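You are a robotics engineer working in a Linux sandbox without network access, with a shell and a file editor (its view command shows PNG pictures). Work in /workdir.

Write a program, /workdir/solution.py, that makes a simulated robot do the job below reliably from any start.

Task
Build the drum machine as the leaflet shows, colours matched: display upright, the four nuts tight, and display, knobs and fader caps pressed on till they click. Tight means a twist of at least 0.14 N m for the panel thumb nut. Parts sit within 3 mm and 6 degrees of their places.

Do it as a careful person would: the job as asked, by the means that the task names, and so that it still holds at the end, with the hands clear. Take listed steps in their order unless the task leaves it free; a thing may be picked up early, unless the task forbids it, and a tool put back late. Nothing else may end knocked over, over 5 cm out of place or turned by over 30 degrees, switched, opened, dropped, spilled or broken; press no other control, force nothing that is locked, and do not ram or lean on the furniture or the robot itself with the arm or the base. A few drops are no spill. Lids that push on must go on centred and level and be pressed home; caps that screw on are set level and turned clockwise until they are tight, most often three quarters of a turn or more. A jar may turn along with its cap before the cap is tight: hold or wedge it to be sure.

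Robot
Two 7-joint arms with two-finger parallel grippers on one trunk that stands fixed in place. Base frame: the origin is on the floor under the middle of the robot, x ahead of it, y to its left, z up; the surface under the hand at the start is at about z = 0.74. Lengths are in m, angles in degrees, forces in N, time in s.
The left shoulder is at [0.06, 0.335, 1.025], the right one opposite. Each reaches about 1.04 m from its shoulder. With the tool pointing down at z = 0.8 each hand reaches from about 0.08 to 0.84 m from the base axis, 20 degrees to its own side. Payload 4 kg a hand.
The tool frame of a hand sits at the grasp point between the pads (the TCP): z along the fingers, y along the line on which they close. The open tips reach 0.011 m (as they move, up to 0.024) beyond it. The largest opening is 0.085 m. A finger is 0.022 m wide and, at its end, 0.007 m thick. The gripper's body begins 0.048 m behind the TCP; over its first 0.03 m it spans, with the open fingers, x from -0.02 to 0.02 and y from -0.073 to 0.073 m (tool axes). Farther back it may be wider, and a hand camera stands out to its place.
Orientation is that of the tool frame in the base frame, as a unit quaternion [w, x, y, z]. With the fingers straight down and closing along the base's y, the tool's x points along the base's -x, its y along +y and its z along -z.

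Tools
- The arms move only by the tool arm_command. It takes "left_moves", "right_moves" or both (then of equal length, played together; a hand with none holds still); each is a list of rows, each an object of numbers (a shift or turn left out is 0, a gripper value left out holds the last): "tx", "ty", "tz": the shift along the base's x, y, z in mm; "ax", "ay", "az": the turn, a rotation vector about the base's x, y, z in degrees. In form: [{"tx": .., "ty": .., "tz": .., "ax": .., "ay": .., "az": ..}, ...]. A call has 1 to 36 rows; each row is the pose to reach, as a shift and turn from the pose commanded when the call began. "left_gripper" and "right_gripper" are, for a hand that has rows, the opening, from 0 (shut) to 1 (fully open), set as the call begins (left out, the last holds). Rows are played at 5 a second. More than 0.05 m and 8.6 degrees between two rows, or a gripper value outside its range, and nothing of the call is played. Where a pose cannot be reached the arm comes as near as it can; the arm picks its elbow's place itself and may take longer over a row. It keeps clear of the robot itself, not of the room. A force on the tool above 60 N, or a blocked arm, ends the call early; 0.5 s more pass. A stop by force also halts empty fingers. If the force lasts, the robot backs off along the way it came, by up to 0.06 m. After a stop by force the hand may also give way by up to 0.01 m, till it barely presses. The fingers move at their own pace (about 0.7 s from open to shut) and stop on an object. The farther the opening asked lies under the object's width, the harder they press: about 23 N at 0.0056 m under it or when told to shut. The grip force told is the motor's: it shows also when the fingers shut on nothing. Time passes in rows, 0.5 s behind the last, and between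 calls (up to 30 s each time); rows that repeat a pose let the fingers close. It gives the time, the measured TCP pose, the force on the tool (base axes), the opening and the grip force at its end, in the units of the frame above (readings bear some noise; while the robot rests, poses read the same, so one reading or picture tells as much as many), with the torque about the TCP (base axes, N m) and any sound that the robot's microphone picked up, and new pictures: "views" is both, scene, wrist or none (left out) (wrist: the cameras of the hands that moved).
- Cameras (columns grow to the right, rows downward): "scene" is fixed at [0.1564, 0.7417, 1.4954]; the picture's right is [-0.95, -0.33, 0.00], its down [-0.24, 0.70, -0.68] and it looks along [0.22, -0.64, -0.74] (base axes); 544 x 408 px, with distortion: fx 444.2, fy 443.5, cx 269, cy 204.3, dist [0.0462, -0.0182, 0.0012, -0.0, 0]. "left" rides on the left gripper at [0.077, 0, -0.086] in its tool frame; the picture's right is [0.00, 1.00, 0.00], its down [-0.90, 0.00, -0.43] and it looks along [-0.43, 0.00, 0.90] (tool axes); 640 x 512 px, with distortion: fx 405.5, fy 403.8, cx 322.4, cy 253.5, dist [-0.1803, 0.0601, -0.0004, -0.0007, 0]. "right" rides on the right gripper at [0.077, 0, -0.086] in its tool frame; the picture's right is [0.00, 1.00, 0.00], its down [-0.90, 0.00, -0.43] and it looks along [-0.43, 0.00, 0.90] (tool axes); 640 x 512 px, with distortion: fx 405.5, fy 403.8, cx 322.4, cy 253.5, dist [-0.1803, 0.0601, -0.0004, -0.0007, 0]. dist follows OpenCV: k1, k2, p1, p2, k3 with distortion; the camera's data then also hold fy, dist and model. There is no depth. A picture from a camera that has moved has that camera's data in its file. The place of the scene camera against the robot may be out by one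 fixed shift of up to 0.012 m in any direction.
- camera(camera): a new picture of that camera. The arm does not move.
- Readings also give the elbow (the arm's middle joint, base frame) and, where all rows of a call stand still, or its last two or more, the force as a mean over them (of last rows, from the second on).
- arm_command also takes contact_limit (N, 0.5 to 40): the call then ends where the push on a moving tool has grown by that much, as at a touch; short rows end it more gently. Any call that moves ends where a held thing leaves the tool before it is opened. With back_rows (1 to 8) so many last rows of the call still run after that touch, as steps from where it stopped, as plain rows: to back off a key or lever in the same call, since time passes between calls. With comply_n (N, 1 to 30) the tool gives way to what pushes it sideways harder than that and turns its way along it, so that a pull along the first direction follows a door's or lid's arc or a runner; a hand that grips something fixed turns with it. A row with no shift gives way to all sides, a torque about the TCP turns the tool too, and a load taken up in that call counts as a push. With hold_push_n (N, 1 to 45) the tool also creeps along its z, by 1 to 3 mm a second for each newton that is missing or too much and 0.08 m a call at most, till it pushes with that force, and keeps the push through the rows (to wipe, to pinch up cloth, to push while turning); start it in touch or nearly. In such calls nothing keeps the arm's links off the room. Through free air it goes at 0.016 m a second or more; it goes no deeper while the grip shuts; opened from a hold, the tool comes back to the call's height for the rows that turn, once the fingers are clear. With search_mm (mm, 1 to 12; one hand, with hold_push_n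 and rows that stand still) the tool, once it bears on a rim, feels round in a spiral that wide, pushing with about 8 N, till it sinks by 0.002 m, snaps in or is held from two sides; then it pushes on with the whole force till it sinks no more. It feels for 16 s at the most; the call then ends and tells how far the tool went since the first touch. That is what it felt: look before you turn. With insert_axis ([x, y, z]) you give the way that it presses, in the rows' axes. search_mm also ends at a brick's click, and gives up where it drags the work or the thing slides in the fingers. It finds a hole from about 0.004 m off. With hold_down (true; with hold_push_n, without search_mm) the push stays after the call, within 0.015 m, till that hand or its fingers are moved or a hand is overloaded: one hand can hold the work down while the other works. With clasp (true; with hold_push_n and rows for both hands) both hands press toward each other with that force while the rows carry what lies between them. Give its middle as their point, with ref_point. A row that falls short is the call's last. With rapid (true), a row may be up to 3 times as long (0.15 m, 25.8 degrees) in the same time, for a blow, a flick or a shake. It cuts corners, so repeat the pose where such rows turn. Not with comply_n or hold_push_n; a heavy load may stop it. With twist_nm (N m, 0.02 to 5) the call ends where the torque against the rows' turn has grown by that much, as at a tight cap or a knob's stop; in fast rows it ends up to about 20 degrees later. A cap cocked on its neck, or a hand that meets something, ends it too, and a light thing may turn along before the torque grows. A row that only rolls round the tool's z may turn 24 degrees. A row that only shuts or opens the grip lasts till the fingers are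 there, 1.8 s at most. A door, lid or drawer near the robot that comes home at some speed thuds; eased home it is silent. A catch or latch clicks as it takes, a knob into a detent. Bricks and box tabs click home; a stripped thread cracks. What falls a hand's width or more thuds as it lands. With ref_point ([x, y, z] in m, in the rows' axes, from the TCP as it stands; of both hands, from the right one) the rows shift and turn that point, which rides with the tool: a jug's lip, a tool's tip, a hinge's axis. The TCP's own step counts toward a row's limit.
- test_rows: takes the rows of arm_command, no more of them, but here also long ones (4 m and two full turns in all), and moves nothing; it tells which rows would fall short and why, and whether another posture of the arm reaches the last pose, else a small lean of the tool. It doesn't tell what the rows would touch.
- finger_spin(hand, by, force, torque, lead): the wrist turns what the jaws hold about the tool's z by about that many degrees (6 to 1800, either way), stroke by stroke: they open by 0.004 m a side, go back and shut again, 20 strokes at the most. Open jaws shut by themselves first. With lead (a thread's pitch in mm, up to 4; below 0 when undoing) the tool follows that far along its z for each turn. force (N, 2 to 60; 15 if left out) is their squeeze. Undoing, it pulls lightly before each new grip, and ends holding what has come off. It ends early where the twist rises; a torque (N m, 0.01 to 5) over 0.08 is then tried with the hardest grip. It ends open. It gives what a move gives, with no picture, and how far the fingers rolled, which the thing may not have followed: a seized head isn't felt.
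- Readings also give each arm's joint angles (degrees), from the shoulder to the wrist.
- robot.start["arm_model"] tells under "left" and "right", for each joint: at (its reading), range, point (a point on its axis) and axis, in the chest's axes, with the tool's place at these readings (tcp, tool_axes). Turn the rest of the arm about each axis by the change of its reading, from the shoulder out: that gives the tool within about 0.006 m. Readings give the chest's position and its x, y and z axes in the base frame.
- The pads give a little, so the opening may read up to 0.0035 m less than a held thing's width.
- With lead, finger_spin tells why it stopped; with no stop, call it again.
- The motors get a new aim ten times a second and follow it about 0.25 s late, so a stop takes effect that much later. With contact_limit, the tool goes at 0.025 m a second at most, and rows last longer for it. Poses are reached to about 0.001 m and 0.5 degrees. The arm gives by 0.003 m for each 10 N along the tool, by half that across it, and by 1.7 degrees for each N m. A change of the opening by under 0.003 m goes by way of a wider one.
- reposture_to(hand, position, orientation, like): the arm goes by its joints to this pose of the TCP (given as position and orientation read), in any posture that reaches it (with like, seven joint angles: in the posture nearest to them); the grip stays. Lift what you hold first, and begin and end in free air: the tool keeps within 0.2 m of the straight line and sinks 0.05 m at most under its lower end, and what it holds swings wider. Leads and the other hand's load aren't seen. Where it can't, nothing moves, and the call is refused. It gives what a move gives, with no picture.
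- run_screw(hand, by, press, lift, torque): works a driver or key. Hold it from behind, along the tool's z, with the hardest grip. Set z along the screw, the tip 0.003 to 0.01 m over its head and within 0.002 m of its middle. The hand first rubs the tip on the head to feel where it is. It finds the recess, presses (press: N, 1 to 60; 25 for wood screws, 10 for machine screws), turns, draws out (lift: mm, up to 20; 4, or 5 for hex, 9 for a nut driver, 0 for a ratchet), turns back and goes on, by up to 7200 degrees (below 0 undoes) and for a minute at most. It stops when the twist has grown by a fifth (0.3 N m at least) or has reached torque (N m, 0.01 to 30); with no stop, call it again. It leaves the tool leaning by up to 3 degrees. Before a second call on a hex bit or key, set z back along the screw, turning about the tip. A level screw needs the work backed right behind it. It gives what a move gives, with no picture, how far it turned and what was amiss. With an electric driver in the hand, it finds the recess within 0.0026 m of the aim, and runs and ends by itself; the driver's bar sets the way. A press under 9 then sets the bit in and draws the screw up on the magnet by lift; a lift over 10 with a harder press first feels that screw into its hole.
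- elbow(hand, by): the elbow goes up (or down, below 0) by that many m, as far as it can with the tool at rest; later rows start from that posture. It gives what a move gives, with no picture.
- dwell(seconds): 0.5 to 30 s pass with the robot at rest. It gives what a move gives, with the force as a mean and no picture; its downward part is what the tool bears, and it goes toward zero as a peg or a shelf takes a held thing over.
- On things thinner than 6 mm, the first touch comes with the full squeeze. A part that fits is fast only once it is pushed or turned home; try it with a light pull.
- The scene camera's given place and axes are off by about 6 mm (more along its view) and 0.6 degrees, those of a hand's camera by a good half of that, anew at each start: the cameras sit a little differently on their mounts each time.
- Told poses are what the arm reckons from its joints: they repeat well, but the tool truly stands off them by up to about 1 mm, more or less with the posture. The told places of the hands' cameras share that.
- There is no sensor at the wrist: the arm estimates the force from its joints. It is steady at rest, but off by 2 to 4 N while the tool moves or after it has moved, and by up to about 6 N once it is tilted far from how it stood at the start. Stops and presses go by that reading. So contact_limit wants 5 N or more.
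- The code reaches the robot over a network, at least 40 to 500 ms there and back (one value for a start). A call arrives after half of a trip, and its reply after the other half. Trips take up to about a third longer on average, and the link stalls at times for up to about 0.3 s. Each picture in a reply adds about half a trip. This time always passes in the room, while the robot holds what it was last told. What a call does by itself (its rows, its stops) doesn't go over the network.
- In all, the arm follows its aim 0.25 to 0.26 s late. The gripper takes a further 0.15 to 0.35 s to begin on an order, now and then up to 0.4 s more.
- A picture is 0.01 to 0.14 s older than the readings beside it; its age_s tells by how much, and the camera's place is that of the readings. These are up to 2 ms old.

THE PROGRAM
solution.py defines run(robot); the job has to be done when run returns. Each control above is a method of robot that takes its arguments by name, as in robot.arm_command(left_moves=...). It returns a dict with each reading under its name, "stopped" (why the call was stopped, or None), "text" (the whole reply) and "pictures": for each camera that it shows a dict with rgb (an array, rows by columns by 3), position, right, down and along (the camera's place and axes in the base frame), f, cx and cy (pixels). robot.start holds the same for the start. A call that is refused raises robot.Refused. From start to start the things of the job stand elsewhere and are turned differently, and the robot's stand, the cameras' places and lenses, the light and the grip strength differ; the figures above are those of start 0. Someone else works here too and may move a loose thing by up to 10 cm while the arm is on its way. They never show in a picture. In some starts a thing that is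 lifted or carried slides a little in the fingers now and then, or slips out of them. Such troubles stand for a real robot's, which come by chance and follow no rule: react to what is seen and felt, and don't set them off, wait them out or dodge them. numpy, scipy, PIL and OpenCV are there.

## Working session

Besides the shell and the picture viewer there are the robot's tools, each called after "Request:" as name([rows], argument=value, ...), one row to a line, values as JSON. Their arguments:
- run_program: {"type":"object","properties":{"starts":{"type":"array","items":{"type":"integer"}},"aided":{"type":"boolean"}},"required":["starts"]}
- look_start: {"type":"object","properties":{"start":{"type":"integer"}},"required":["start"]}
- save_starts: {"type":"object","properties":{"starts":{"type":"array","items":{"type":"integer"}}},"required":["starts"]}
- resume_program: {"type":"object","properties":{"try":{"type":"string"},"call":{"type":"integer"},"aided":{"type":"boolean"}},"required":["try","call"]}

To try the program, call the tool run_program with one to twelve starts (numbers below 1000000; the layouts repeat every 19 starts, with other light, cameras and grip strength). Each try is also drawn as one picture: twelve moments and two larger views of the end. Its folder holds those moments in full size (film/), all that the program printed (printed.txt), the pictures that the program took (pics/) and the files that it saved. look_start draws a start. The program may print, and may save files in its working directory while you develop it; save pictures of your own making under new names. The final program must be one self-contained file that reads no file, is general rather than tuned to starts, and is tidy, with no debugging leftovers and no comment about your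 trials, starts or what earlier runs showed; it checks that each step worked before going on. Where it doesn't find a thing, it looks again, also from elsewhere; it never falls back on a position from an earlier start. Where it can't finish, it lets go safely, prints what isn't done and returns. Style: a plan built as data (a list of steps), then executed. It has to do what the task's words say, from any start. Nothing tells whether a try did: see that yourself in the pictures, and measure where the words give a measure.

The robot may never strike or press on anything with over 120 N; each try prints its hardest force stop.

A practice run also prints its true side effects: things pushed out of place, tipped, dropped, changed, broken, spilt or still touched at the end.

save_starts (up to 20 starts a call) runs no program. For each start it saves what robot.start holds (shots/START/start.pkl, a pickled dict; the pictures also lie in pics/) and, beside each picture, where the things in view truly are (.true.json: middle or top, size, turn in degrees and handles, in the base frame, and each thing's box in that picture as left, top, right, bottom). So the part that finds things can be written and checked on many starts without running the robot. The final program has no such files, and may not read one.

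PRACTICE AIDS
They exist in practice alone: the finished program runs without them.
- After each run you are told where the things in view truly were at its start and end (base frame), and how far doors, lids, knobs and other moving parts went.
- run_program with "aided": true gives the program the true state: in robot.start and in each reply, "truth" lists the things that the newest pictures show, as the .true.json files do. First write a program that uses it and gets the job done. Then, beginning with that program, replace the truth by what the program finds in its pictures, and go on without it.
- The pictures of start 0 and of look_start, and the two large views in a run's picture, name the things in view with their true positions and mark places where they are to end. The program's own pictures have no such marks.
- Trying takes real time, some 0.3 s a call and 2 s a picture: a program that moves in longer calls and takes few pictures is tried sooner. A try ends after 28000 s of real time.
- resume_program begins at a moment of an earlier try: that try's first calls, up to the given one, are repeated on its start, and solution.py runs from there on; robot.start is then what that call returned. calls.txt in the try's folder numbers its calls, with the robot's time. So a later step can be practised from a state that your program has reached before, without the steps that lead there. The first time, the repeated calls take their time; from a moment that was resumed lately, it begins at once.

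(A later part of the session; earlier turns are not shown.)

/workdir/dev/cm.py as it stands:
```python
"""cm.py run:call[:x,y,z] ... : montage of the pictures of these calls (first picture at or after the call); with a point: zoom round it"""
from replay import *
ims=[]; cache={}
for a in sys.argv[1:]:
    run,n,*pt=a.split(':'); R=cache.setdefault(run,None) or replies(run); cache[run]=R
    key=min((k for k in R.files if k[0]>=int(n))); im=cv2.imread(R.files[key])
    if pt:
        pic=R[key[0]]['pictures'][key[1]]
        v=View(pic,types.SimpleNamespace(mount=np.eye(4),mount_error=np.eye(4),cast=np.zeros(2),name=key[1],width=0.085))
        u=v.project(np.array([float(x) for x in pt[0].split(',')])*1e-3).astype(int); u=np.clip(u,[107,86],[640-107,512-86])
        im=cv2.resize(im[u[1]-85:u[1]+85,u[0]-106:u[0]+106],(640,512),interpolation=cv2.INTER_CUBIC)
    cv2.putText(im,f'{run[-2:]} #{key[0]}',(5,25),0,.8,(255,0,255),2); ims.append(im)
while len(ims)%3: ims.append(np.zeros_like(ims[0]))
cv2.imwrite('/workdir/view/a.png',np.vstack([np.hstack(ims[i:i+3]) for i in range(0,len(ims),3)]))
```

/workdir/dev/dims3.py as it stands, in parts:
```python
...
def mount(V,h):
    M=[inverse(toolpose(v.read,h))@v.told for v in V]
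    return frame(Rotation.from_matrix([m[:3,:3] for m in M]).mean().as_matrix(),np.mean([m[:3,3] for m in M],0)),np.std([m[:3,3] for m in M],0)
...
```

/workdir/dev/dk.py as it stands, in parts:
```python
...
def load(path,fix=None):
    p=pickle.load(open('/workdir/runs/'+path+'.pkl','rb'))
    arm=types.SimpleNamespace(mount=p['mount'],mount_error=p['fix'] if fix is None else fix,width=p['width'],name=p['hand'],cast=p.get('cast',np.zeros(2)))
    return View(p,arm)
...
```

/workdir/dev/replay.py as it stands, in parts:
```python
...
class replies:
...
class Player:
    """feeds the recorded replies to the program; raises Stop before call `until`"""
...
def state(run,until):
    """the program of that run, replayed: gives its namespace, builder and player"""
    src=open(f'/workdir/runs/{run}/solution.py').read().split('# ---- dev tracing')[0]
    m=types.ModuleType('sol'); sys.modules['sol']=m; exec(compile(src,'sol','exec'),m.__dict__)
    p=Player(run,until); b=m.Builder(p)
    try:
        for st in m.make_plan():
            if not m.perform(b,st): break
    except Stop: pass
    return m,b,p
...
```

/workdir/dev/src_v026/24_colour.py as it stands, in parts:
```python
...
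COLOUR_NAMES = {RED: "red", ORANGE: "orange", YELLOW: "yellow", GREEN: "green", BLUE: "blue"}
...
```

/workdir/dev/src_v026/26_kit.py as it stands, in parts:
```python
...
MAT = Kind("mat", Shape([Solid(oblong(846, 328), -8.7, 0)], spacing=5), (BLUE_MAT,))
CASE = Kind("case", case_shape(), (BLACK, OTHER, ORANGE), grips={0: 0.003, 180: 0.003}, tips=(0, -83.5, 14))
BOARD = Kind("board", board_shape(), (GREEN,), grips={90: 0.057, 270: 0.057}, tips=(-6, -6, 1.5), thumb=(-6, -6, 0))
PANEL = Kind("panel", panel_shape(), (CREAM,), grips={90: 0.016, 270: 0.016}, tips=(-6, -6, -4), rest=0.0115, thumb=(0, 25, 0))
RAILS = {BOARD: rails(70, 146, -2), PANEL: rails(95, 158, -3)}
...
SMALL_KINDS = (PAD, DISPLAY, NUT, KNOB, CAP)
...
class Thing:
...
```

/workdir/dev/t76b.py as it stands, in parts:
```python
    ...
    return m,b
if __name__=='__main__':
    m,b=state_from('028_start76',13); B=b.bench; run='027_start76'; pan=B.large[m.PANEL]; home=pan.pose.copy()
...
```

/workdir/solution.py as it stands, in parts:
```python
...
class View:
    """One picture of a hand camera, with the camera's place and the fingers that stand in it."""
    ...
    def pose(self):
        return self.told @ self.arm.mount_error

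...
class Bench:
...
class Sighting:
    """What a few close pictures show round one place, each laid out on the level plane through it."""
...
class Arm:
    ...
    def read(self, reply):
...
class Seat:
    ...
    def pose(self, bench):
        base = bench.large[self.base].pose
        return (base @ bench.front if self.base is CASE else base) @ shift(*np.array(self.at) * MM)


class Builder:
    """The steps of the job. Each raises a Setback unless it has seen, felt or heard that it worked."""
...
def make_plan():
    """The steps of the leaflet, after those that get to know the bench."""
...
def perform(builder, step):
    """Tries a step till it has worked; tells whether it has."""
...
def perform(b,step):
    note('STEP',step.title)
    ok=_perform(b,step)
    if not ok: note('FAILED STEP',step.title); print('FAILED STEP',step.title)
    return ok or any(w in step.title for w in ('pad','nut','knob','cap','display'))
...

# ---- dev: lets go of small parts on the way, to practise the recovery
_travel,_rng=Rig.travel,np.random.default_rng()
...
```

```bash
cd /workdir; cat src/30_camera.py; cat src/45_relief.py
```

```text
# ---------------------------------------------------------------- pictures and model fitting

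class View:
    """One picture of a hand camera, with the camera's place and the fingers that stand in it."""

    def __init__(self, picture, arm):
        self.arm, self.rgb = arm, picture["rgb"]
        self.lens = np.array([[picture["f"], 0, picture["cx"]], [0, picture["fy"], picture["cy"]], [0, 0, 1]])
        self.dist = np.array(picture["dist"], float)
        self.told = camera_frame(picture)
        self.fingers = finger_shape(arm.width)
        self.tone = cv2.GaussianBlur(16 * np.sqrt(self.rgb.astype(np.float32) + 4), (0, 0), 0.6)

    @property
    def tool(self):
        return self.told @ inverse(self.arm.mount)

    @property
    def pose(self):
        return self.told @ self.arm.mount_error

    @property
    def eye(self):
        return self.pose[:3, 3]

    @cached_property
    def clear(self):
        """The pixels that the gripper leaves free."""
        mask = np.ones(self.rgb.shape[:2], np.uint8)
        for solid in self.fingers.solids:
            ends = carry(inverse(self.pose) @ self.tool, solid.corners)
            points = (ends[:, None, None] + (ends[None] - ends[:, None])[:, :, None] * np.linspace(0, 1, 9)[:, None]).reshape(-1, 3)
            points = points[np.linalg.norm(points[:, :2], axis=1) < 1.5 * points[:, 2]]
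            cv2.fillConvexPoly(mask, cv2.convexHull(self.pixels(points).round().astype(np.int32)), 0)
        return cv2.erode(mask, np.ones((9, 9), np.uint8)) > 0

    @cached_property
    def balanced(self):
        return balance(self.rgb, self.clear, self.arm.cast)

    @cached_property
    def labels(self):
        return label_colours(*self.balanced) * (self.clear & (self.rgb.min(2) < GLARE))

    def refresh(self):
        """Drops what was worked out before the camera was calibrated."""
        for name in ("clear", "balanced", "labels"):
            vars(self).pop(name, None)

    def pixels(self, points):
        """Pixels of points that are given in the camera's frame."""
        x, y = np.moveaxis(points[..., :2] / np.maximum(points[..., 2:], 1e-3), -1, 0)
        k1, k2, p1, p2, k3 = self.dist
        r = x * x + y * y
        gain = 1 + r * (k1 + r * (k2 + r * k3))
        bent = np.stack([x * gain + 2 * p1 * x * y + p2 * (r + 2 * x * x), y * gain + p1 * (r + 2 * y * y) + 2 * p2 * x * y], -1)
        return bent * self.lens.diagonal()[:2] + self.lens[:2, 2]

    def project(self, points):
        return self.pixels(carry(inverse(self.pose), points))

    def rays(self, pixels):
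        flat = cv2.undistortPointsIter(np.asarray(pixels, float).reshape(-1, 1, 2), self.lens, self.dist, None, None,
                                       (cv2.TERM_CRITERIA_COUNT, 20, 0))[:, 0]
        return unit(np.c_[flat, np.ones(len(flat))]) @ self.pose[:3, :3].T

    def on_level(self, pixels, z):
        rays = self.rays(pixels)
        return self.eye + rays * (z - self.eye[2]) / np.minimum(rays[:, 2:], -1e-3)

    def aside(self, kind, pose, meant):
        """The way from where a part is meant to be to this pose, less the line of sight, along which one picture tells little."""
        way, sight = carry(pose - meant, kind.middle), unit(carry(meant, kind.middle) - self.eye)
        return way - sight * (sight @ way)

    def in_frame(self, pixels, margin=4):
        size = np.array(self.rgb.shape[1::-1])
        return ((pixels > margin) & (pixels < size - 1 - margin)).all(-1)

    def shows(self, points):
        """Which points lie in the picture and not behind a finger."""
        to_tool = inverse(self.tool)
        return self.in_frame(self.project(points)) & ~self.fingers.hidden(carry(to_tool, points), carry(to_tool, self.eye))

    def labels_at(self, points):
        seen = carry(inverse(self.pose), points)
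        pixels = self.pixels(seen)
        inside = self.in_frame(pixels, 1) & (seen[..., 2] > 0.02)
        column, row = np.moveaxis(np.where(inside[..., None], pixels, 0).round().astype(int), -1, 0)
        return self.labels[row, column] * inside

    def sample(self, image, pixels):
        pixels = pixels.astype(np.float32)
        return cv2.remap(image, pixels[..., 0], pixels[..., 1], cv2.INTER_CUBIC, borderMode=cv2.BORDER_REPLICATE)

    def edges(self, shape, pose, reach, cover=()):
        """Where the picture has edges within `reach` pixels of those of the posed shape."""
        index, outline = shape.visible(carry(inverse(pose), self.eye))
        points = carry(pose, shape.points[index])
        keep = self.in_frame(self.project(points)) if shape is self.fingers else self.shows(points)
        for thing in cover:
            keep &= ~thing.covers(points, self.eye)
        index, outline, points = index[keep], outline[keep], points[keep]
        if not len(index):
            return Edges(self, np.zeros((0, 3)), np.zeros((0, 2)), np.zeros((0, 2)), np.zeros(0), outline)
        pixels = self.project(points)
        along = unit(self.project(points + 1e-4 * shape.along[index] @ pose[:3, :3].T) - pixels)
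        across = along[:, ::-1] * [-1, 1]
        steps = np.arange(-reach - 1, reach + 1.01, 0.5)
        line = pixels[:, None] + steps[:, None] * across[:, None]
        profile = sum(self.sample(self.tone, line + k * along[:, None]) for k in (-1, 0, 1)) / 3
        slope = np.linalg.norm(profile[:, 2:] - profile[:, :-2], axis=2)
        before, here, after, steps = slope[:, :-2], slope[:, 1:-1], slope[:, 2:], steps[2:-2]
        merit = np.where((here >= before) & (here > after), np.minimum(here, 25) * np.exp(-(steps / reach) ** 2), 0)
        best = np.arange(len(index)), merit.argmax(1)
        weight = np.clip((here[best] - 4) / 12, 0, 1) * (merit[best] > 0)
        fine = 0.25 * (before - after)[best] / np.minimum((before - 2 * here + after)[best], -1e-6)
        offset = np.where(weight > 0, steps[best[1]] + fine, 0)
        return Edges(self, shape.points[index], pixels + offset[:, None] * across, across, weight, outline)


@dataclass
class Edges:
    view: View
    points: np.ndarray
    found: np.ndarray
    across: np.ndarray
    weight: np.ndarray
    outline: np.ndarray

    def misses(self, pose, camera=None):
        seen = carry(inverse(self.view.pose if camera is None else camera) @ pose, self.points)
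        return ((self.view.pixels(seen) - self.found) * self.across).sum(1)


def camera_frame(picture):
    u, _, vt = np.linalg.svd(np.c_[picture["right"], picture["down"], picture["along"]])
    return frame(u @ vt, picture["position"])


def robust_step(misses, weight, scale, stiffness, drift=0.0):
    """One Gauss-Newton step that discounts outliers; `stiffness` pulls `drift` back to zero."""
    count = len(stiffness)
    start = misses(np.zeros(count))
    slopes = np.stack([(misses(probe) - start) / 1e-5 for probe in 1e-5 * np.eye(count)], 1)
    step = np.zeros(count)
    for _ in range(4):
        weighted = slopes.T * (weight / (1 + ((start + slopes @ step) / scale) ** 2))
        step = -np.linalg.solve(weighted @ slopes + np.diag(stiffness), weighted @ start + stiffness * drift)
    return step


FREE = np.array([1e4, 1e4, 1e4, 200, 200, 200])
FLAT = np.array([1e4, 1e4, 1e12, 1e10, 1e10, 200])
LEVEL = np.array([1e4, 1e4, 1e4, 1e10, 1e10, 200])
BETWEEN_JAWS = np.array([1e4, 1e4, 1e4, 1e10, 200, 1e10])
WIDE_FIT, CLOSE_FIT = (14, 10, 7, 5, 3, 2, 1.5), (6, 4, 3, 2, 1.5)


def track(views, shape, pose, reaches, stiffness=FREE, cover=(), pivot=None):
    """Fits the shape's edges to the pictures; gives the pose and the share of its edges that were found there.

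    The stiffness holds along the axes of `pivot`, or else along the shape's own. `cover` are things that may hide it.
    """
    lever = np.eye(4) if pivot is None else inverse(pose) @ pivot

    def moved(step):
        return nudge(pose @ lever, step) @ inverse(lever)

    for reach in reaches:
        found = [view.edges(shape, pose, reach, cover) for view in views]
        weight = np.concatenate([e.weight for e in found])
        if weight.sum() < 8:
            return pose, 0.0
        pose = moved(robust_step(lambda step: np.concatenate([e.misses(moved(step)) for e in found]), weight, reach / 3, stiffness))
    misses = np.concatenate([e.misses(pose) for e in found])
    return pose, float(np.mean(weight * np.exp(-0.5 * (misses / 0.7) ** 2)))


def hunt(view, shape, pose):
    """Fits a large shape that lies about level, from starts ever farther round this pose till one takes."""
    best = pose, 0.0
    for x, y in sorted(itertools.product(np.linspace(-0.016, 0.016, 5), repeat=2), key=np.linalg.norm):
        rough = track([view], shape, pose @ shift(x, y), (28, 20, 14, 10, 7), LEVEL)[0]
        best = max(best, track([view], shape, rough, CLOSE_FIT), key=lambda fit: fit[1])
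        if best[1] > 0.6:
            break
    return best


def calibrate(arm, views, shape, poses, height):
    """Finds how the hand's camera truly sits on its mount, from its own fingers and one thing seen from several sides.

    `poses` are the fits of that thing in the single pictures; it lies at about this height. Gives its pose in all of them together.
    """
    stiffness = np.r_[[5e3] * 3, [2e3] * 3, FREE + [0, 0, 1e8, 0, 0, 0], [2e8] * 3, [5e5] * 3]
    pose, slack = poses[0], np.zeros(6)
    things = [view.edges(shape, own, 1.5) for view, own in zip(views, poses)]
    for count, reach in enumerate((40, 20, 16, 12, 8, 5, 3, 2, 1.5, 1.5)):
        if count > 5:
            things = [view.edges(shape, pose, reach) for view in views]
        fingers = [view.edges(view.fingers, nudge(view.tool, slack), reach) for view in views if count > 1]

        def misses(step):
            error, moved = nudge(arm.mount_error, step[:6]), nudge(pose, step[6:12])
            return np.concatenate([e.misses(moved, e.view.told @ error) for e in things] +
                                  [e.misses(nudge(e.view.tool, slack + step[12:]), e.view.told @ error) for e in fingers])

        weight = np.concatenate([e.weight for e in things] + [e.weight * e.outline for e in fingers])
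        rise = pose[2, 3] - height
        drift = np.r_[twist_of(arm.mount_error), Z * rise * (abs(rise) < 0.004), np.zeros(3), slack]
        step = robust_step(misses, weight, reach / 3, stiffness, drift)
        arm.mount_error, pose, slack = nudge(arm.mount_error, step[:6]), nudge(pose, step[6:12]), slack + step[12:]
    return pose


# ---------------------------------------------------------------- room for the hand

class Relief:
    """The height of all that is known, seen from above, with a cell for each mm."""

    def __init__(self, bench, without=None, bold=False):
        size = tuple(((AREA[1] - AREA[0]) / MM).round().astype(int)[::-1])
        slope = 2 * bench.STEP * cv2.distanceTransform(bench.clutter.astype(np.uint8), cv2.DIST_L2, 3)
        self.heights = bench.table + cv2.resize(np.where(bench.clutter, np.minimum(0.02 + slope, 0.3), 0), size).astype(np.float32)
        things = [*bench.rests.values(), *bench.known(without)]
        bodies = [carry(thing.pose, solid.corners) for thing in things for solid in thing.kind.shape.solids]
        bodies.append(carry(bench.mat.pose, at_height(MAT_RIM, 0)))
        for part in bench.parts:
            if part.kind is None and part is not without:
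                bodies.append(at_height(circle(1.3 * part.breadth / MM + 4), 14) + part.place)
        for corners in sorted(bodies, key=lambda corners: corners[:, 2].max()):
            outline = cv2.convexHull((16 * (corners[:, 1::-1] - AREA[0, ::-1]) / MM).astype(np.int32))
            cv2.fillConvexPoly(self.heights, outline, float(corners[:, 2].max()), shift=4)
        self.close = (cv2.erode if bold else cv2.dilate)(self.heights, disc(3))
        self.wide = cv2.dilate(self.heights, disc(7 if bold else 15))

    def under(self, points, heights):
        cells = np.clip(((points[..., :2] - AREA[0]) / MM).round().astype(int), 0, np.array(heights.shape) - 1)
        return heights[cells[..., 0], cells[..., 1]]

    def clearance(self, tool, width):
        """How far the hand stays over everything at this pose and opening."""
        fingers, body = (carry(tool, points) for points in finger_skins(round(width / MM)))
        return min((fingers[:, 2] - self.under(fingers, self.close)).min(), (body[:, 2] - self.under(body, self.wide)).min() - 0.004)
```

```bash
cd /workdir/dev; grep -n "DEV DROP" ../runs/031_start82/log.txt | head -5
cat > snap.py <<'EOF'
"""snap.py RUN : replays a run (with its deliberate drops) and saves the bench before each spot_parts / Sighting"""
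from replay import *
import re
def dump_bench(m,B):
    th=lambda t:(t.kind.name if t.kind else None,t.pose.copy(),t.colour,t.breadth,t.fitted)
    return dict(table=B.table,mat=th(B.mat),ends=B.ends.copy(),clutter=np.packbits(B.clutter),cshape=B.clutter.shape,large=[th(t) for t in B.large.values()],rests={k.name:t.pose.copy() for k,t in B.rests.items()},parts=[th(t) for t in B.parts],front=B.front.copy())
def main(run):
    full=open(f'/workdir/runs/{run}/solution.py').read(); src=full.split('# ---- dev tracing')[0]
    m=types.ModuleType('sol'); sys.modules['sol']=m; exec(compile(src,'sol','exec'),m.__dict__); m.print=lambda *a:None
    p=Player(run,10**9); p.until=len(p.R.all); out=[]; dev='# ---- dev: lets go' in full
    if dev:
        drops={}
        for l in open(f'/workdir/runs/{run}/log.txt'):
            g=re.match(r'\[\d+ #(\d+)\] DEV DROP .* (\d+)/(\d+) ',l)
            if g: k=int(g[2]); drops[int(g[1])-(k+35)//36]=k
        m.note=lambda *a:None; m._th=lambda t:''
        exec('# ---- dev: lets go'+full.split('# ---- dev: lets go')[1],m.__dict__)
        class Rng:
            def random(s): return 0 if p.n in drops else 1
            def integers(s,a,b): return drops[p.n]
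        m._rng=Rng()
    vi=m.View.__init__
    def vinit(s,pic,arm): vi(s,pic,arm); s.tag=(p.n,arm.name,arm.width)
    m.View.__init__=vinit
    b=m.Builder(p); step=[None]
    def rec(what,views,**k):
        out.append(dict(what=what,n=p.n,step=step[0],who=sys._getframe(2).f_code.co_name,views=[v.tag for v in views],bench=dump_bench(m,b.bench),
                        arms={a.name:(a.mount.copy(),a.mount_error.copy(),a.cast.copy()) for a in b.rig.arms},**k))
    sp=m.Bench.spot_parts
    def spot(s,views,low,high,st):
        rec('spot',views,low=low,high=high,st=st); sp(s,views,low,high,st); out[-1]['after']=dump_bench(m,s)['parts']
    m.Bench.spot_parts=spot
    si=m.Sighting.__init__
    def sinit(s,bench,views,part): rec('sight',views,part=bench.parts.index(part)); si(s,bench,views,part)
    m.Sighting.__init__=sinit
    sr=m.Sighting.recognise
    def srec(s):
        r=sr(s); out[-1]['result']=(r[0] and (r[0].kind.name,r[0].pose.copy(),r[0].colour),r[1]); return r
    m.Sighting.recognise=srec
    try:
        for st in m.make_plan():
            step[0]=st.title; ok=m.perform(b,st)
            if not ok and not any(w in st.title for w in ('pad','nut','knob','cap','display')): break
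    except Stop: pass
    except Exception as e:
        import traceback; traceback.print_exc()
    print(run,'got to',p.n,'of',len(p.R.all),len(out))
    pickle.dump(out,open(f'/workdir/dev/snap_{run}.pkl','wb'))
if __name__=='__main__':
    for r in sys.argv[1:]: main(r)
EOF
(time python snap.py 031_start82 031_start78) > snapA.log 2>&1 &
(time python snap.py 031_start80 031_start88) > snapB.log 2>&1 &
sleep 2; cat dk.py | head -30; cat ../src/70_grips.py
```

```text
63:[246 #70] DEV DROP orange pad [352, 134, 759] t0 seat 4/11 [412, 77, 836]
70:[280 #83] DEV DROP orange pad [441, 46, 778] t17 stage 4/10 [386, 23, 839]
76:[311 #96] DEV DROP orange pad [341, 12, 759] t0 seat 6/10 [475, 20, 837]
90:[381 #115] DEV DROP orange pad [233, 273, 751] t0 seat 0/8 [476, 17, 817]
113:[501 #158] DEV DROP yellow pad [348, 70, 760] t0 seat 2/11 [348, 70, 837]
import glob,pickle,types,sys
for _f in sorted(glob.glob('/workdir/src/[0-8]*.py')): exec(open(_f).read())
def load(path,fix=None):
    p=pickle.load(open('/workdir/runs/'+path+'.pkl','rb'))
    arm=types.SimpleNamespace(mount=p['mount'],mount_error=p['fix'] if fix is None else fix,width=p['width'],name=p['hand'],cast=p.get('cast',np.zeros(2)))
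    return View(p,arm)
def ps(T): return f"{np.round(T[:3,3]*1000,2)} hd {heading(T):.2f} tilt {tilt(T):.2f}"
def draw(v,items,sc=2,box=None,gamma=1):
    im=cv2.resize((255*(v.rgb[:,:,::-1]/255.)**gamma).astype(np.uint8),None,fx=sc,fy=sc,interpolation=cv2.INTER_CUBIC)
    for shape,pose in items:
        idx,_=shape.visible(carry(inverse(pose),v.eye)); P=carry(pose,shape.points[idx])
        if not len(P): continue
        for u in v.project(P[v.shows(P)]):
            cv2.circle(im,(int(round((u[0]+.5)*sc-.5)),int(round((u[1]+.5)*sc-.5))),0 if sc<4 else 1,(255,0,255),-1)
    if box is not None:
        im=cv2.copyMakeBorder(im,200*sc,200*sc,200*sc,200*sc,0); im=im[(box[1]+200)*sc:(box[3]+200)*sc,(box[0]+200)*sc:(box[2]+200)*sc]
    return im
def around(v,p,r): u=np.clip(v.project(np.array(p)),0,[640,512]).astype(int); return (u[0]-r,u[1]-r,u[0]+r,u[1]+r)
def grid(ims,cols,path='/workdir/view/a.png'):
    H=max(i.shape[0] for i in ims);W=max(i.shape[1] for i in ims)
    ims=[np.pad(i,((0,H-i.shape[0]),(0,W-i.shape[1]),(0,0))) for i in ims]
    while len(ims)%cols: ims.append(np.zeros_like(ims[0]))
    cv2.imwrite(path,np.vstack([np.hstack(ims[i:i+cols]) for i in range(0,len(ims),cols)]))
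def fitdims(views,build,P,T,freepose=(),reaches=(3,2,1.5,1.5,1.2),cover=()):
    P=dict(P); keys=list(P)
    for reach in reaches:
        sh=build(**P); obs=[v.edges(sh,T,reach,cover) for v in views]; w=np.concatenate([o.weight for o in obs])
        from scipy.spatial import cKDTree
        idx=[cKDTree(sh.points).query(o.points)[1] if len(o.points) else np.zeros(0,int) for o in obs]
        def res(x):


# ---------------------------------------------------------------- choosing hand and grip

STANDOFF, HOVER = 0.05, 0.032       # how far off the hand looks before it takes a thing, and before it seats one
SPARE, TIGHT_SPARE = 0.008, 0.0045  # how much wider than the thing the jaws stand
LEAST_ROOM, LONGEST_DROP = 0.0008, 0.0045
STEEPEST, MOST_LEAN = 56, 10        # how far the hand may lean with a small part, and with board or panel
HOLDS = [(depth * MM, slide * MM) for depth in (5, 3, 1.5, -1) for slide in (0, 3, -3, 6, -6)]


@dataclass(eq=False)
class Grip:
    pose: np.ndarray        # of the tool, in the thing's frame
    width: float            # between the jaws when they hold
    span: float             # of all that they have to pass
    cost: float = 0.0


@dataclass
class Visit:
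    """The hand at one pose."""
    cost: float
    opening: float
    roll: float


@dataclass
class Move:
    thing: Thing
    arm: Arm
    grip: Grip
    take: Visit
    give: Visit
    goal: np.ndarray
    seating: bool
    lifted: bool = False

    def holds_at(self, width):
        least = max(0.0012, self.grip.width - 0.003) if self.seating else 0.008
        return least < width < self.grip.span + 0.002

    @property
    def cost(self):
        rolling = abs(self.take.roll - self.arm.joints[6]) + abs(self.give.roll - self.take.roll)
        return self.grip.cost + self.take.cost + self.give.cost + rolling / 300


@cache
def square_grips(kind):
    """The grips from above with which a thing can go into its place. Board and panel allow a lean, which adds to the reach."""
    ways = [(0, 0.0)] + [(0, 0.0025)] * (kind in SMALL_KINDS)
    ways += [(lean, 0.011 * np.sin(np.radians(abs(lean))) - 0.0008) for lean in (5, -5, MOST_LEAN, -MOST_LEAN) if kind in RAILS]
    best = next(iter(kind.grips.values()))
    return [Grip(frame(turn(Z, spin) @ DOWN @ turn(Y, lean), np.array(kind.tips) * MM + Z * lift) @ shift(z=-tip_reach(width)),
                 width, width, 600 * lift + 0.13 * abs(lean) + (width != best))
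            for spin, width in kind.grips.items() for lean, lift in ways]


@cache
def slanted_holds(kind, upward):
    """Ways to hold a small part and lay it flat, with its z up (1), level (0) or down (-1).

    Each is the tool's rotation in the part's frame, the width between the jaws, and the part's rotation as it then lies.
    """
    jaws = [(turn(Z, spin) @ DOWN, width) for spin, width in kind.grips.items()]
    jaws += [(turn(X, side) @ DOWN, kind.size[2]) for side in (-90, 90)]
    found = []
    for (base, width), quarter in itertools.product(jaws, range(0, 360, 90)):
        lying = DOWN @ turn(Y, quarter) @ base.T
        if round(lying[2, 2]) == upward:
            found += [(base @ turn(Y, lean - quarter), width, lying) for lean in np.arange(-45, 53, 7.5)]
    return found


def rough_holds(kind, pose):
    """Ways to hold a small part from above however it lies, across each of its narrowest widths."""
    lying, found = pose[:3, :3], []
    for lean in (0, 15, -15, 30, -30, 45, -45):
        rots = [lying.T @ downward(np.zeros(3), yaw, lean)[:3, :3] for yaw in range(0, 360, 15)]
        widths = [np.ptp(kind.shape.corners @ rot[:, 1]) for rot in rots]
        found += [(rot, width, lying) for rot, width in zip(rots, widths) if width < min(widths) + 0.009]
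    return sorted(found, key=lambda hold: round(hold[1], 3))


def slanted_grips(kind, rot, width, lying):
    """Grips in this direction, the deepest first, each with the part's pose over the spot where it is let go.

    The fingers keep off a flange, or else take a good length of it.
    """
    corners = kind.shape.corners
    across = corners @ rot[:, 1]
    centre = kind.core + rot[:, 1] * ((across.max() + across.min()) / 2 - kind.core @ rot[:, 1])
    flange = kind.shape.points[np.abs((kind.shape.points - centre) @ rot[:, 1]) > width / 2 + 0.0015]
    laid = frame(lying, -lying @ kind.middle)
    foot = carry(laid, corners)[:, 2].min()
    for depth, slide in HOLDS:
        grip = Grip(frame(rot, centre + rot @ [slide, 0, depth - tip_reach(width)]), width, np.ptp(across))
        x, _, z = carry(inverse(grip.pose), flange).T
        inside = np.minimum(0.011 - np.abs(x), tip_reach(width) - z)
        tips = carry(laid @ grip.pose, finger_skins(round(width / MM))[0])[:, 2].min()
        drop = max(0.0005, foot - tips + 1.5 * LEAST_ROOM)
        if drop < LONGEST_DROP and ((inside < -0.0008).all() or (inside > 0.001).mean() > 0.3):
            yield grip, shift(z=drop - foot) @ laid


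def lean_of(tool):
    return 180 - tilt(tool)


class Planner:
    """Plans the way of one thing to its place, by way of stops on the mat where no single grip will do.

    It makes no stop at points for which `reserved` is true. A bold one leaves no room to spare round the fingers,
    and tries again what has failed.
    """

    def __init__(self, rig, thing, reserved=None, bold=False):
        self.rig, self.thing, self.kind = rig, thing, thing.kind
        self.reserved, self.bold, self.least = reserved, bold, 0.0 if bold else LEAST_ROOM
        self.relief, self.rooms, self.visits = Relief(rig.bench, thing, bold), {}, {}

    def room(self, tool, grip):
        """How much the jaws can stand wider than the thing on the way to this pose, or None."""
        if self.relief.clearance(tool, grip.width) > self.least:
            for spare in (SPARE + 0.006, SPARE, TIGHT_SPARE):
                if all(self.relief.clearance(tool @ shift(z=-back), grip.span + spare) > self.least for back in (0, 0.012, 0.028)):
                    return spare
        return None

    def judge(self, arm, tool, grip, back, key):
        poses = tool, tool @ shift(z=-back), shift(z=HOVER) @ tool
        if lean_of(tool) > STEEPEST or not all(map(arm.reaches, poses)):
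            return None
        failures = sum(np.less(gap(tool, other), (0.008, 25)).all() for other in self.rig.shunned)
        if failures > 1 and not self.bold:
            return None
        if key not in self.rooms:
            self.rooms[key] = self.room(tool, grip)
        spare = self.rooms[key]
        postures = [arm.posture(pose, 3) for pose in poses] if spare else [None]
        if any(joints is None for joints in postures):
            return None
        cost = 0.5 * (spare <= SPARE) + (spare < SPARE) + 2 * (not all(map(arm.is_plain, postures))) + 0.4 * (arm in self.rig.parked)
        cost += 25 * max(0.0, abs(arm.stretch(tool) - 0.49) - 0.19)
        return Visit(cost + 3 * failures, grip.span + min(spare, SPARE), postures[0][6])

    def visit(self, arm, tool, grip, back):
        """What it takes to bring the hand to this pose from that far back, or None if that can't be done."""
        key = (np.round(tool, 4) + 0.0).tobytes(), grip.width, grip.span
        if (arm, key) not in self.visits:
            self.visits[arm, key] = self.judge(arm, tool, grip, back, key)
        return self.visits[arm, key]

    def direct(self, pose, seat):
        """The easiest move from this pose right into the seat, or None."""
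        goals = [seat @ frame(turn(Z, spin)) for spin in self.kind.turns or range(0, 360, 30)]
        moves = []
        for arm, grip in itertools.product(self.rig.arms, square_grips(self.kind)):
            take = self.visit(arm, pose @ grip.pose, grip, STANDOFF)
            for goal in goals if take else ():
                give = self.visit(arm, goal @ shift(z=self.kind.rest) @ grip.pose, grip, HOVER)
                if give:
                    moves.append(Move(self.thing, arm, grip, take, give, goal, True))
        return min(moves, key=lambda move: move.cost, default=None)

    @cached_property
    def spots(self):
        """Free places on the mat; the roomy ones near the part and near the robot's middle come first."""
        bench = self.rig.bench
        points = lattice(*AREA, 0.004) + Z * bench.mat.pose[2, 3]
        bare = np.abs(self.relief.under(points, self.relief.close) - points[..., 2]) < 0.0005
        if self.reserved:
            bare &= ~self.reserved(points)
        room = 0.004 * cv2.distanceTransform(bare.astype(np.uint8), cv2.DIST_L2, 5)
        wanted = (self.thing.place + 2 * np.array([0.40, 0.0, points[0, 0, 2]])) / 3
        merit = np.where(room > 0.024, 12 * np.minimum(room, 0.045) - np.linalg.norm(points - wanted, axis=-1), -np.inf)
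        found = []
        while len(found) < 6 and merit.max() > -np.inf:
            found.append(points.reshape(-1, 3)[merit.argmax()])
            merit[np.linalg.norm(points - found[-1], axis=-1) < 0.07] = -np.inf
        return found

    def takes(self, pose, hold):
        """The deepest grip of this hold for which there is room, the part's pose as it is let go, and the hands that can."""
        for grip, laid in slanted_grips(self.kind, *hold):
            tool = pose @ grip.pose
            if not any(arm.reaches(tool) for arm in self.rig.arms):
                break
            visits = [(arm, self.visit(arm, tool, grip, STANDOFF)) for arm in self.rig.arms]
            found = [(arm, grip, visit, laid) for arm, visit in visits if visit]
            if found:
                return found
        return []

    def detours(self, pose, holds):
        """Hold by hold, the gentlest first, and spot by spot: the moves that lay the part there, the easiest first."""
        def hardship(hold):
            rot, _, lying = hold
            taken = pose[:3, :3] @ rot
            if lean_of(taken) > STEEPEST or abs(taken[2, 1]) > 0.5:
                return np.inf
            spoilt = sum(gap(frame(taken, pose[:3, 3]), other)[1] < 25 for other in failed)
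            return round(max(lean_of(taken), lean_of(lying @ rot)) / 30 + 4 * abs(taken[2, 1]) + 0.5 * abs(rot[2, 1]) + spoilt, 2)

        failed = [other for other in self.rig.shunned if gap(other, pose)[0] < 0.04]
        rated = [(hardship(hold), hold) for hold in holds]
        for _, hold in sorted((pair for pair in rated if pair[0] < np.inf), key=lambda pair: pair[0]):
            takes = self.takes(pose, hold)
            for spot in self.spots if takes else ():
                moves = []
                for (arm, grip, take, laid), yaw in itertools.product(takes, range(0, 360, 30)):
                    goal = frame(turn(Z, yaw), spot) @ laid
                    moves.append(Move(self.thing, arm, grip, take, self.visit(arm, goal @ grip.pose, grip, STANDOFF), goal, False))
                if any(move.give for move in moves):
                    yield sorted((move for move in moves if move.give), key=lambda move: move.cost)

    def landed(self, move):
        """The part's pose once it has been let go over the mat."""
        return shift(z=self.rig.bench.mat.pose[2, 3] - carry(move.goal, self.kind.shape.corners)[:, 2].min()) @ move.goal

    def righting(self, pose, seat):
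        """A move that stands the part upright, at a spot from which it can go right into the seat; or None."""
        choices = itertools.islice(self.detours(pose, slanted_holds(self.kind, 1)), 12)
        return next((moves[0] for moves in choices if self.direct(self.landed(moves[0]), seat)), None)

    def tipping(self, pose, seat):
        """A move that lays the part on its side, turned so that it is easy to stand upright from there; or None."""
        for moves in itertools.islice(self.detours(pose, slanted_holds(self.kind, 0)), 8):
            pairs = [(move, self.righting(self.landed(move), seat)) for move in moves]
            if any(second for _, second in pairs):
                return min((pair for pair in pairs if pair[1]), key=lambda pair: pair[0].cost + 2 * pair[1].cost)[0]
        return None

    def removal(self):
        """A move that takes the part to a free spot, as nearly as it lies as may be; or None."""
        pose = self.thing.pose
        ways = [slanted_holds(self.kind, upward) for upward in sorted((1, 0, -1), key=lambda upward: abs(upward - pose[2, 2]))]
        return next((moves[0] for holds in [*ways, rough_holds(self.kind, pose)] for moves in self.detours(pose, holds)), None)

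    def refuge(self, move):
        """Where to set down the thing that is in the hand: on a free spot, or else where it came from."""
        goals, laid = [], np.eye(4)
        if not move.seating:
            goals, laid = [move.goal], shift(*-carry(move.goal, self.kind.middle)[:2], -self.rig.bench.mat.pose[2, 3]) @ move.goal
        if self.kind in SMALL_KINDS:
            goals += [frame(turn(Z, yaw), spot) @ laid for spot in self.spots for yaw in range(0, 360, 30)]
        return next((goal for goal in goals if self.visit(move.arm, goal @ move.grip.pose, move.grip, STANDOFF)), self.thing.pose)

    def can_seat(self, seat):
        """Whether there is room at the seat for a hand with the thing."""
        return self.direct(seat @ shift(z=self.kind.rest), seat) is not None

    def next_move(self, seat):
        """The first move of the way to the seat with the fewest stops, or None."""
        pose = self.thing.pose
        move = self.direct(pose, seat)
        if move is None and self.kind in SMALL_KINDS and self.can_seat(seat):
            return self.righting(pose, seat) or self.tipping(pose, seat) or self.removal()
        return move
```

```bash
cd /workdir/dev; python cm.py 031_start80:807 031_start80:808 031_start80:1049 031_start82:218 031_start82:451 031_start88:440
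```

```text
(no output)
```

View /workdir/view/a.png

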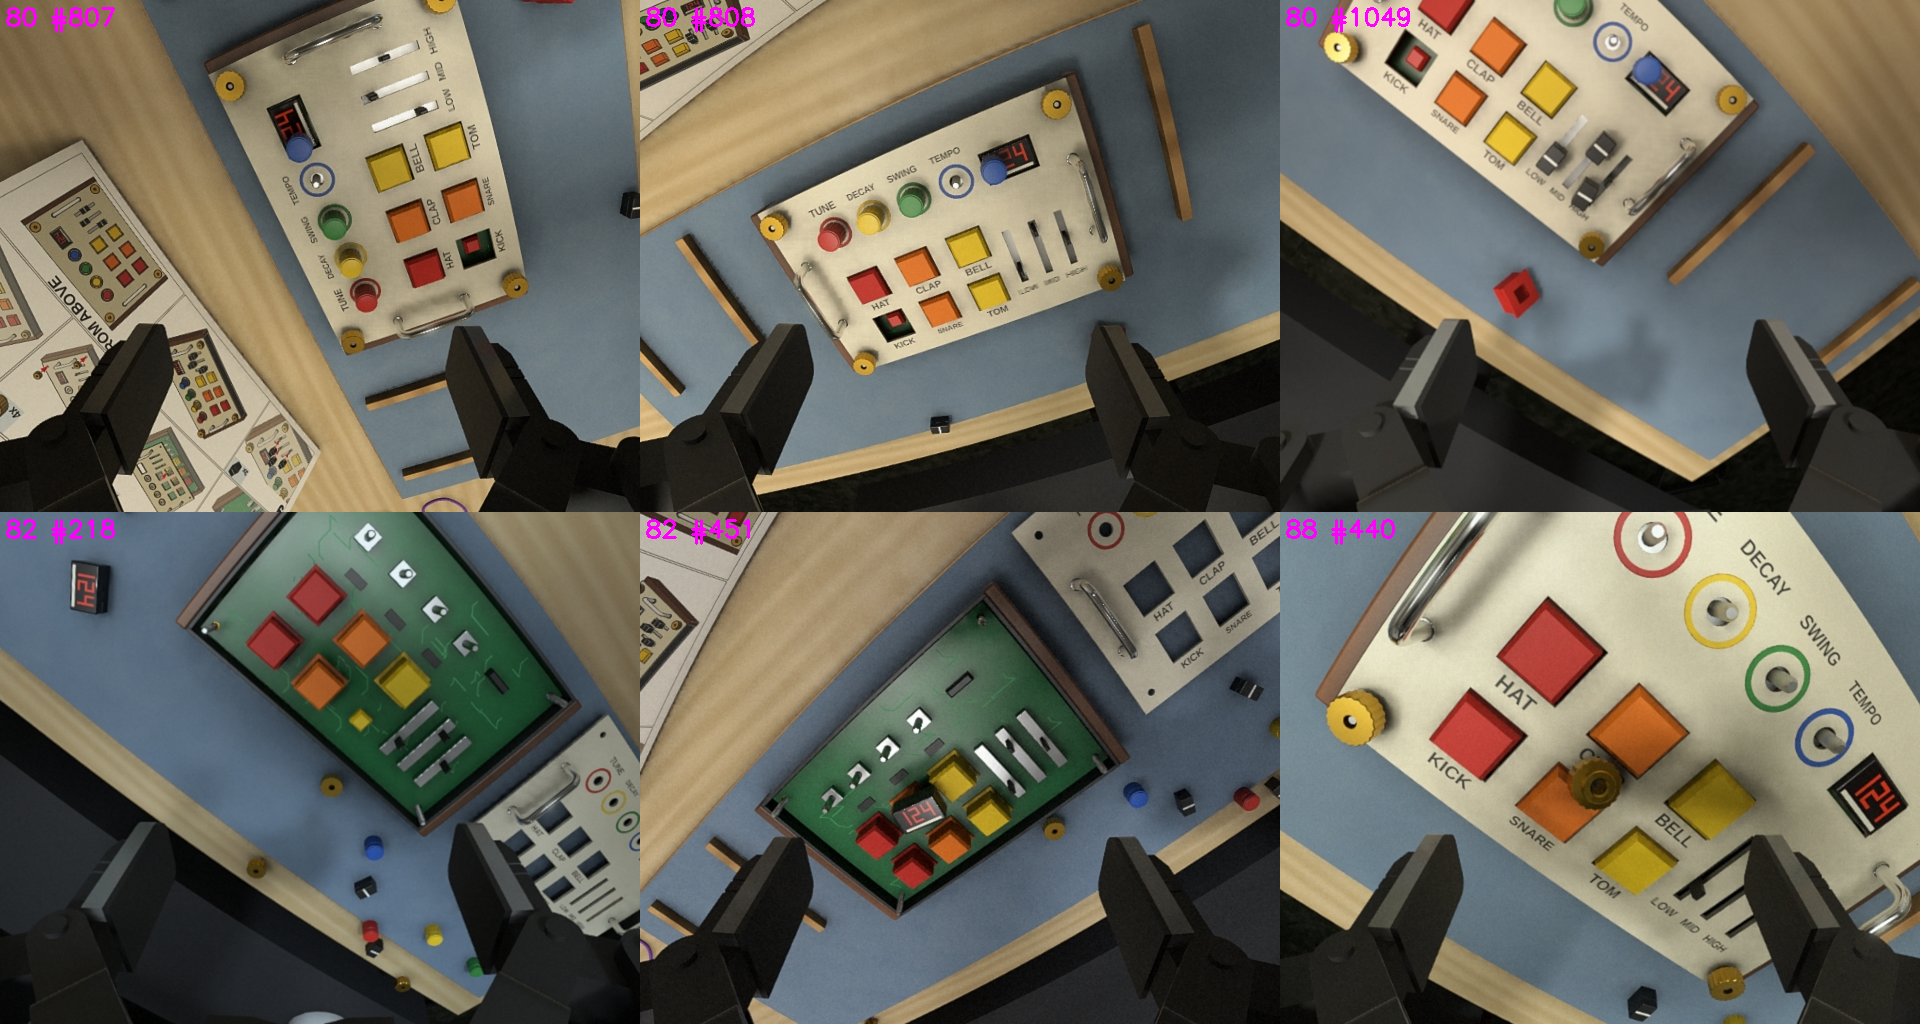

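```bash
sleep 420; cd /workdir/dev; cat snapA.log snapB.log; ls snap_*
```

```text
031_start82 got to 1148 of 1150 241
031_start78 got to 775 of 778 128

real	6m4.066s
user	5m53.956s
sys	0m2.439s
031_start80 got to 1189 of 1191 243
031_start88 got to 921 of 923 190

real	7m33.125s
user	7m20.919s
sys	0m5.179s
snap_031_start78.pkl
snap_031_start80.pkl
snap_031_start82.pkl
snap_031_start88.pkl
```

```bash
cd /workdir/dev; ls ../runs | grep -E "^(025|026|030)"; (python snap.py 026_start60 026_start63 026_start65 026_start66 026_start67 026_start69 > snapA.log 2>&1 &) 
cat > sn.py <<'EOF'
"""loads snapshots into the current source: B,views=restore(run,rec)"""
from replay import *
KINDS={k.name:k for k in (MAT,CASE,BOARD,PANEL,*SMALL_KINDS)}; KINDS[None]=None
_R={}
def recs(run): return pickle.load(open(f'/workdir/dev/snap_{run}.pkl','rb'))
def th(t): return Thing(KINDS[t[0]],t[1].copy(),t[2],t[3],t[4])
def restore(run,rec):
    d=rec['bench']; B=Bench(); B.table=d['table']; B.mat=th(d['mat']); B.ends=d['ends']; B.front=d['front']
    B.clutter=np.unpackbits(d['clutter'])[:np.prod(d['cshape'])].reshape(d['cshape'])>0
    B.large={KINDS[t[0]]:th(t) for t in d['large']}; B.rests={KINDS[k]:Thing(RAILS[KINDS[k]],p) for k,p in d['rests'].items()}
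    B.parts=[th(t) for t in d['parts']]
    if run not in _R: _R[run]=replies(run)
    views=[]
    for n,h,w in rec['views']:
        mo,me,c=rec['arms'][h]
        views.append(View(_R[run][n]['pictures'][h],types.SimpleNamespace(mount=mo,mount_error=me,cast=c,name=h,width=w)))
    return B,views
def say(t): return f"{COLOUR_NAMES.get(t.colour,'k')[0]}{t.kind.name if t.kind else int(t.breadth*1e3)}@"+','.join(str(int(round(x*1e3))) for x in t.place)
PAL=np.array([[60,60,60],[200,200,200],[150,110,80],[110,170,210],[200,230,240],[0,0,0],[0,0,255],[0,140,255],[0,255,255],[0,200,0],[255,0,0]],np.uint8)
EOF
python - <<'EOF'
from sn import *
for run in ('031_start78','031_start80','031_start82','031_start88'):
    R=recs(run)
    print(run,[(r['n'],r['who'][:6]) for r in R if r['what']=='spot' and r['who']!='study'])
EOF
grep -n -A12 "#387\]" ../runs/031_start88/log.txt | cut -c1-230 | head -60
```

```text
025_start55
026_start57
026_start58
026_start60
026_start63
026_start65
026_start66
026_start67
026_start69
026_start71
026_start73
026_start74
026_start75
030_start76
030_start77
030_start86
031_start78 [(22, 'take_s'), (51, 'search'), (64, 'search'), (128, 'search'), (153, 'search'), (177, 'search'), (202, 'search'), (246, 'search'), (271, 'search'), (317, 'search'), (370, 'search'), (433, 'search'), (446, 'search'), (593, 'search'), (658, 'search'), (709, 'search'), (715, 'search'), (750, 'search')]
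031_start80 [(22, 'take_s'), (51, 'search'), (65, 'search'), (102, 'search'), (141, 'search'), (167, 'search'), (180, 'search'), (223, 'search'), (236, 'search'), (269, 'search'), (282, 'search'), (294, 'search'), (321, 'search'), (354, 'search'), (379, 'search'), (391, 'search'), (416, 'search'), (436, 'search'), (478, 'search'), (537, 'search'), (590, 'search'), (654, 'search'), (681, 'search'), (809, 'search'), (819, 'search'), (829, 'take_s'), (836, 'search'), (845, 'take_s'), (849, 'search'), (858, 'take_s'), (862, 'search'), (873, 'take_s'), (877, 'search'), (886, 'take_s'), (890, 'search'), (900, 'take_s'), (904, 'search'), (913, 'take_s'), (923, 'search'), (932, 'take_s'), (937, 'search'), (942, 'search'), (952, 'take_s'), (963, 'search'), (983, 'search'), (1012, 'search'), (1037, 'search'), (1050, 'search'), (1053, 'search'), (1062, 'take_s'), (1068, 'search'), (1077, 'take_s'), (1084, 'search'), (1095, 'take_s'), (1098, 'search'), (1108, 'take_s'), (1117, 'search'), (1127, 'take_s'), (1132, 'search'), (1135, 'search'), (1145, 'take_s'), (1148, 'search'), (1158, 'take_s'), (1165, 'search'), (1174, 'take_s'), (1180, 'search'), (1189, 'take_s')]
031_start82 [(23, 'take_s'), (76, 'search'), (89, 'search'), (102, 'search'), (121, 'search'), (133, 'search'), (164, 'search'), (219, 'search'), (226, 'search'), (235, 'take_s'), (267, 'search'), (276, 'take_s'), (288, 'search'), (291, 'search'), (300, 'take_s'), (306, 'search'), (314, 'search'), (323, 'take_s'), (326, 'search'), (337, 'take_s'), (340, 'search'), (350, 'take_s'), (356, 'search'), (359, 'search'), (370, 'take_s'), (373, 'search'), (384, 'take_s'), (387, 'search'), (396, 'take_s'), (402, 'search'), (417, 'search'), (430, 'search'), (452, 'search'), (455, 'search'), (464, 'take_s'), (470, 'search'), (479, 'take_s'),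 (487, 'search'), (490, 'search'), (500, 'take_s'), (503, 'search'), (513, 'take_s'), (518, 'search'), (521, 'search'), (530, 'take_s'), (572, 'search'), (627, 'search'), (689, 'search'), (759, 'search'), (826, 'search'), (870, 'search'), (899, 'search'), (930, 'search'), (951, 'search'), (961, 'take_s'), (972, 'search'), (975, 'search'), (985, 'take_s'), (992, 'search'), (1004, 'take_s'), (1010, 'search'), (1013, 'search'), (1023, 'take_s'), (1033, 'search'), (1040, 'search'), (1043, 'search'), (1054, 'take_s'), (1057, 'search'), (1066, 'take_s'), (1071, 'search'), (1074, 'search'), (1083, 'take_s'), (1089, 'search'), (1092, 'search'), (1100, 'search'), (1109, 'take_s'), (1112, 'search'), (1123, 'take_s'), (1126, 'search'), (1136, 'take_s'), (1148, 'search')]
031_start88 [(22, 'take_s'), (35, 'search'), (82, 'search'), (174, 'search'), (226, 'search'), (254, 'search'), (312, 'search'), (325, 'search'), (389, 'search'), (448, 'search'), (457, 'take_s'), (473, 'search'), (484, 'take_s'), (490, 'search'), (493, 'search'), (503, 'take_s'), (510, 'search'), (513, 'search'), (522, 'take_s'), (536, 'search'), (545, 'take_s'), (549, 'search'), (559, 'take_s'), (563, 'search'), (572, 'take_s'), (576, 'search'), (587, 'take_s'), (595, 'search'), (600, 'search'), (610, 'take_s'), (615, 'search'), (623, 'search'), (632, 'take_s'), (675, 'search'), (699, 'search'), (702, 'search'), (712, 'take_s'), (719, 'search'), (723, 'search'), (733, 'take_s'), (740, 'search'), (749, 'take_s'), (755, 'search'), (758, 'search'), (768, 'take_s'), (772, 'search'), (781, 'take_s'), (792, 'search'), (802, 'take_s'), (809, 'search'), (819, 'search'), (828, 'take_s'), (832, 'search'), (841, 'take_s'), (845, 'search'), (855, 'take_s'), (883, 'search')]
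```

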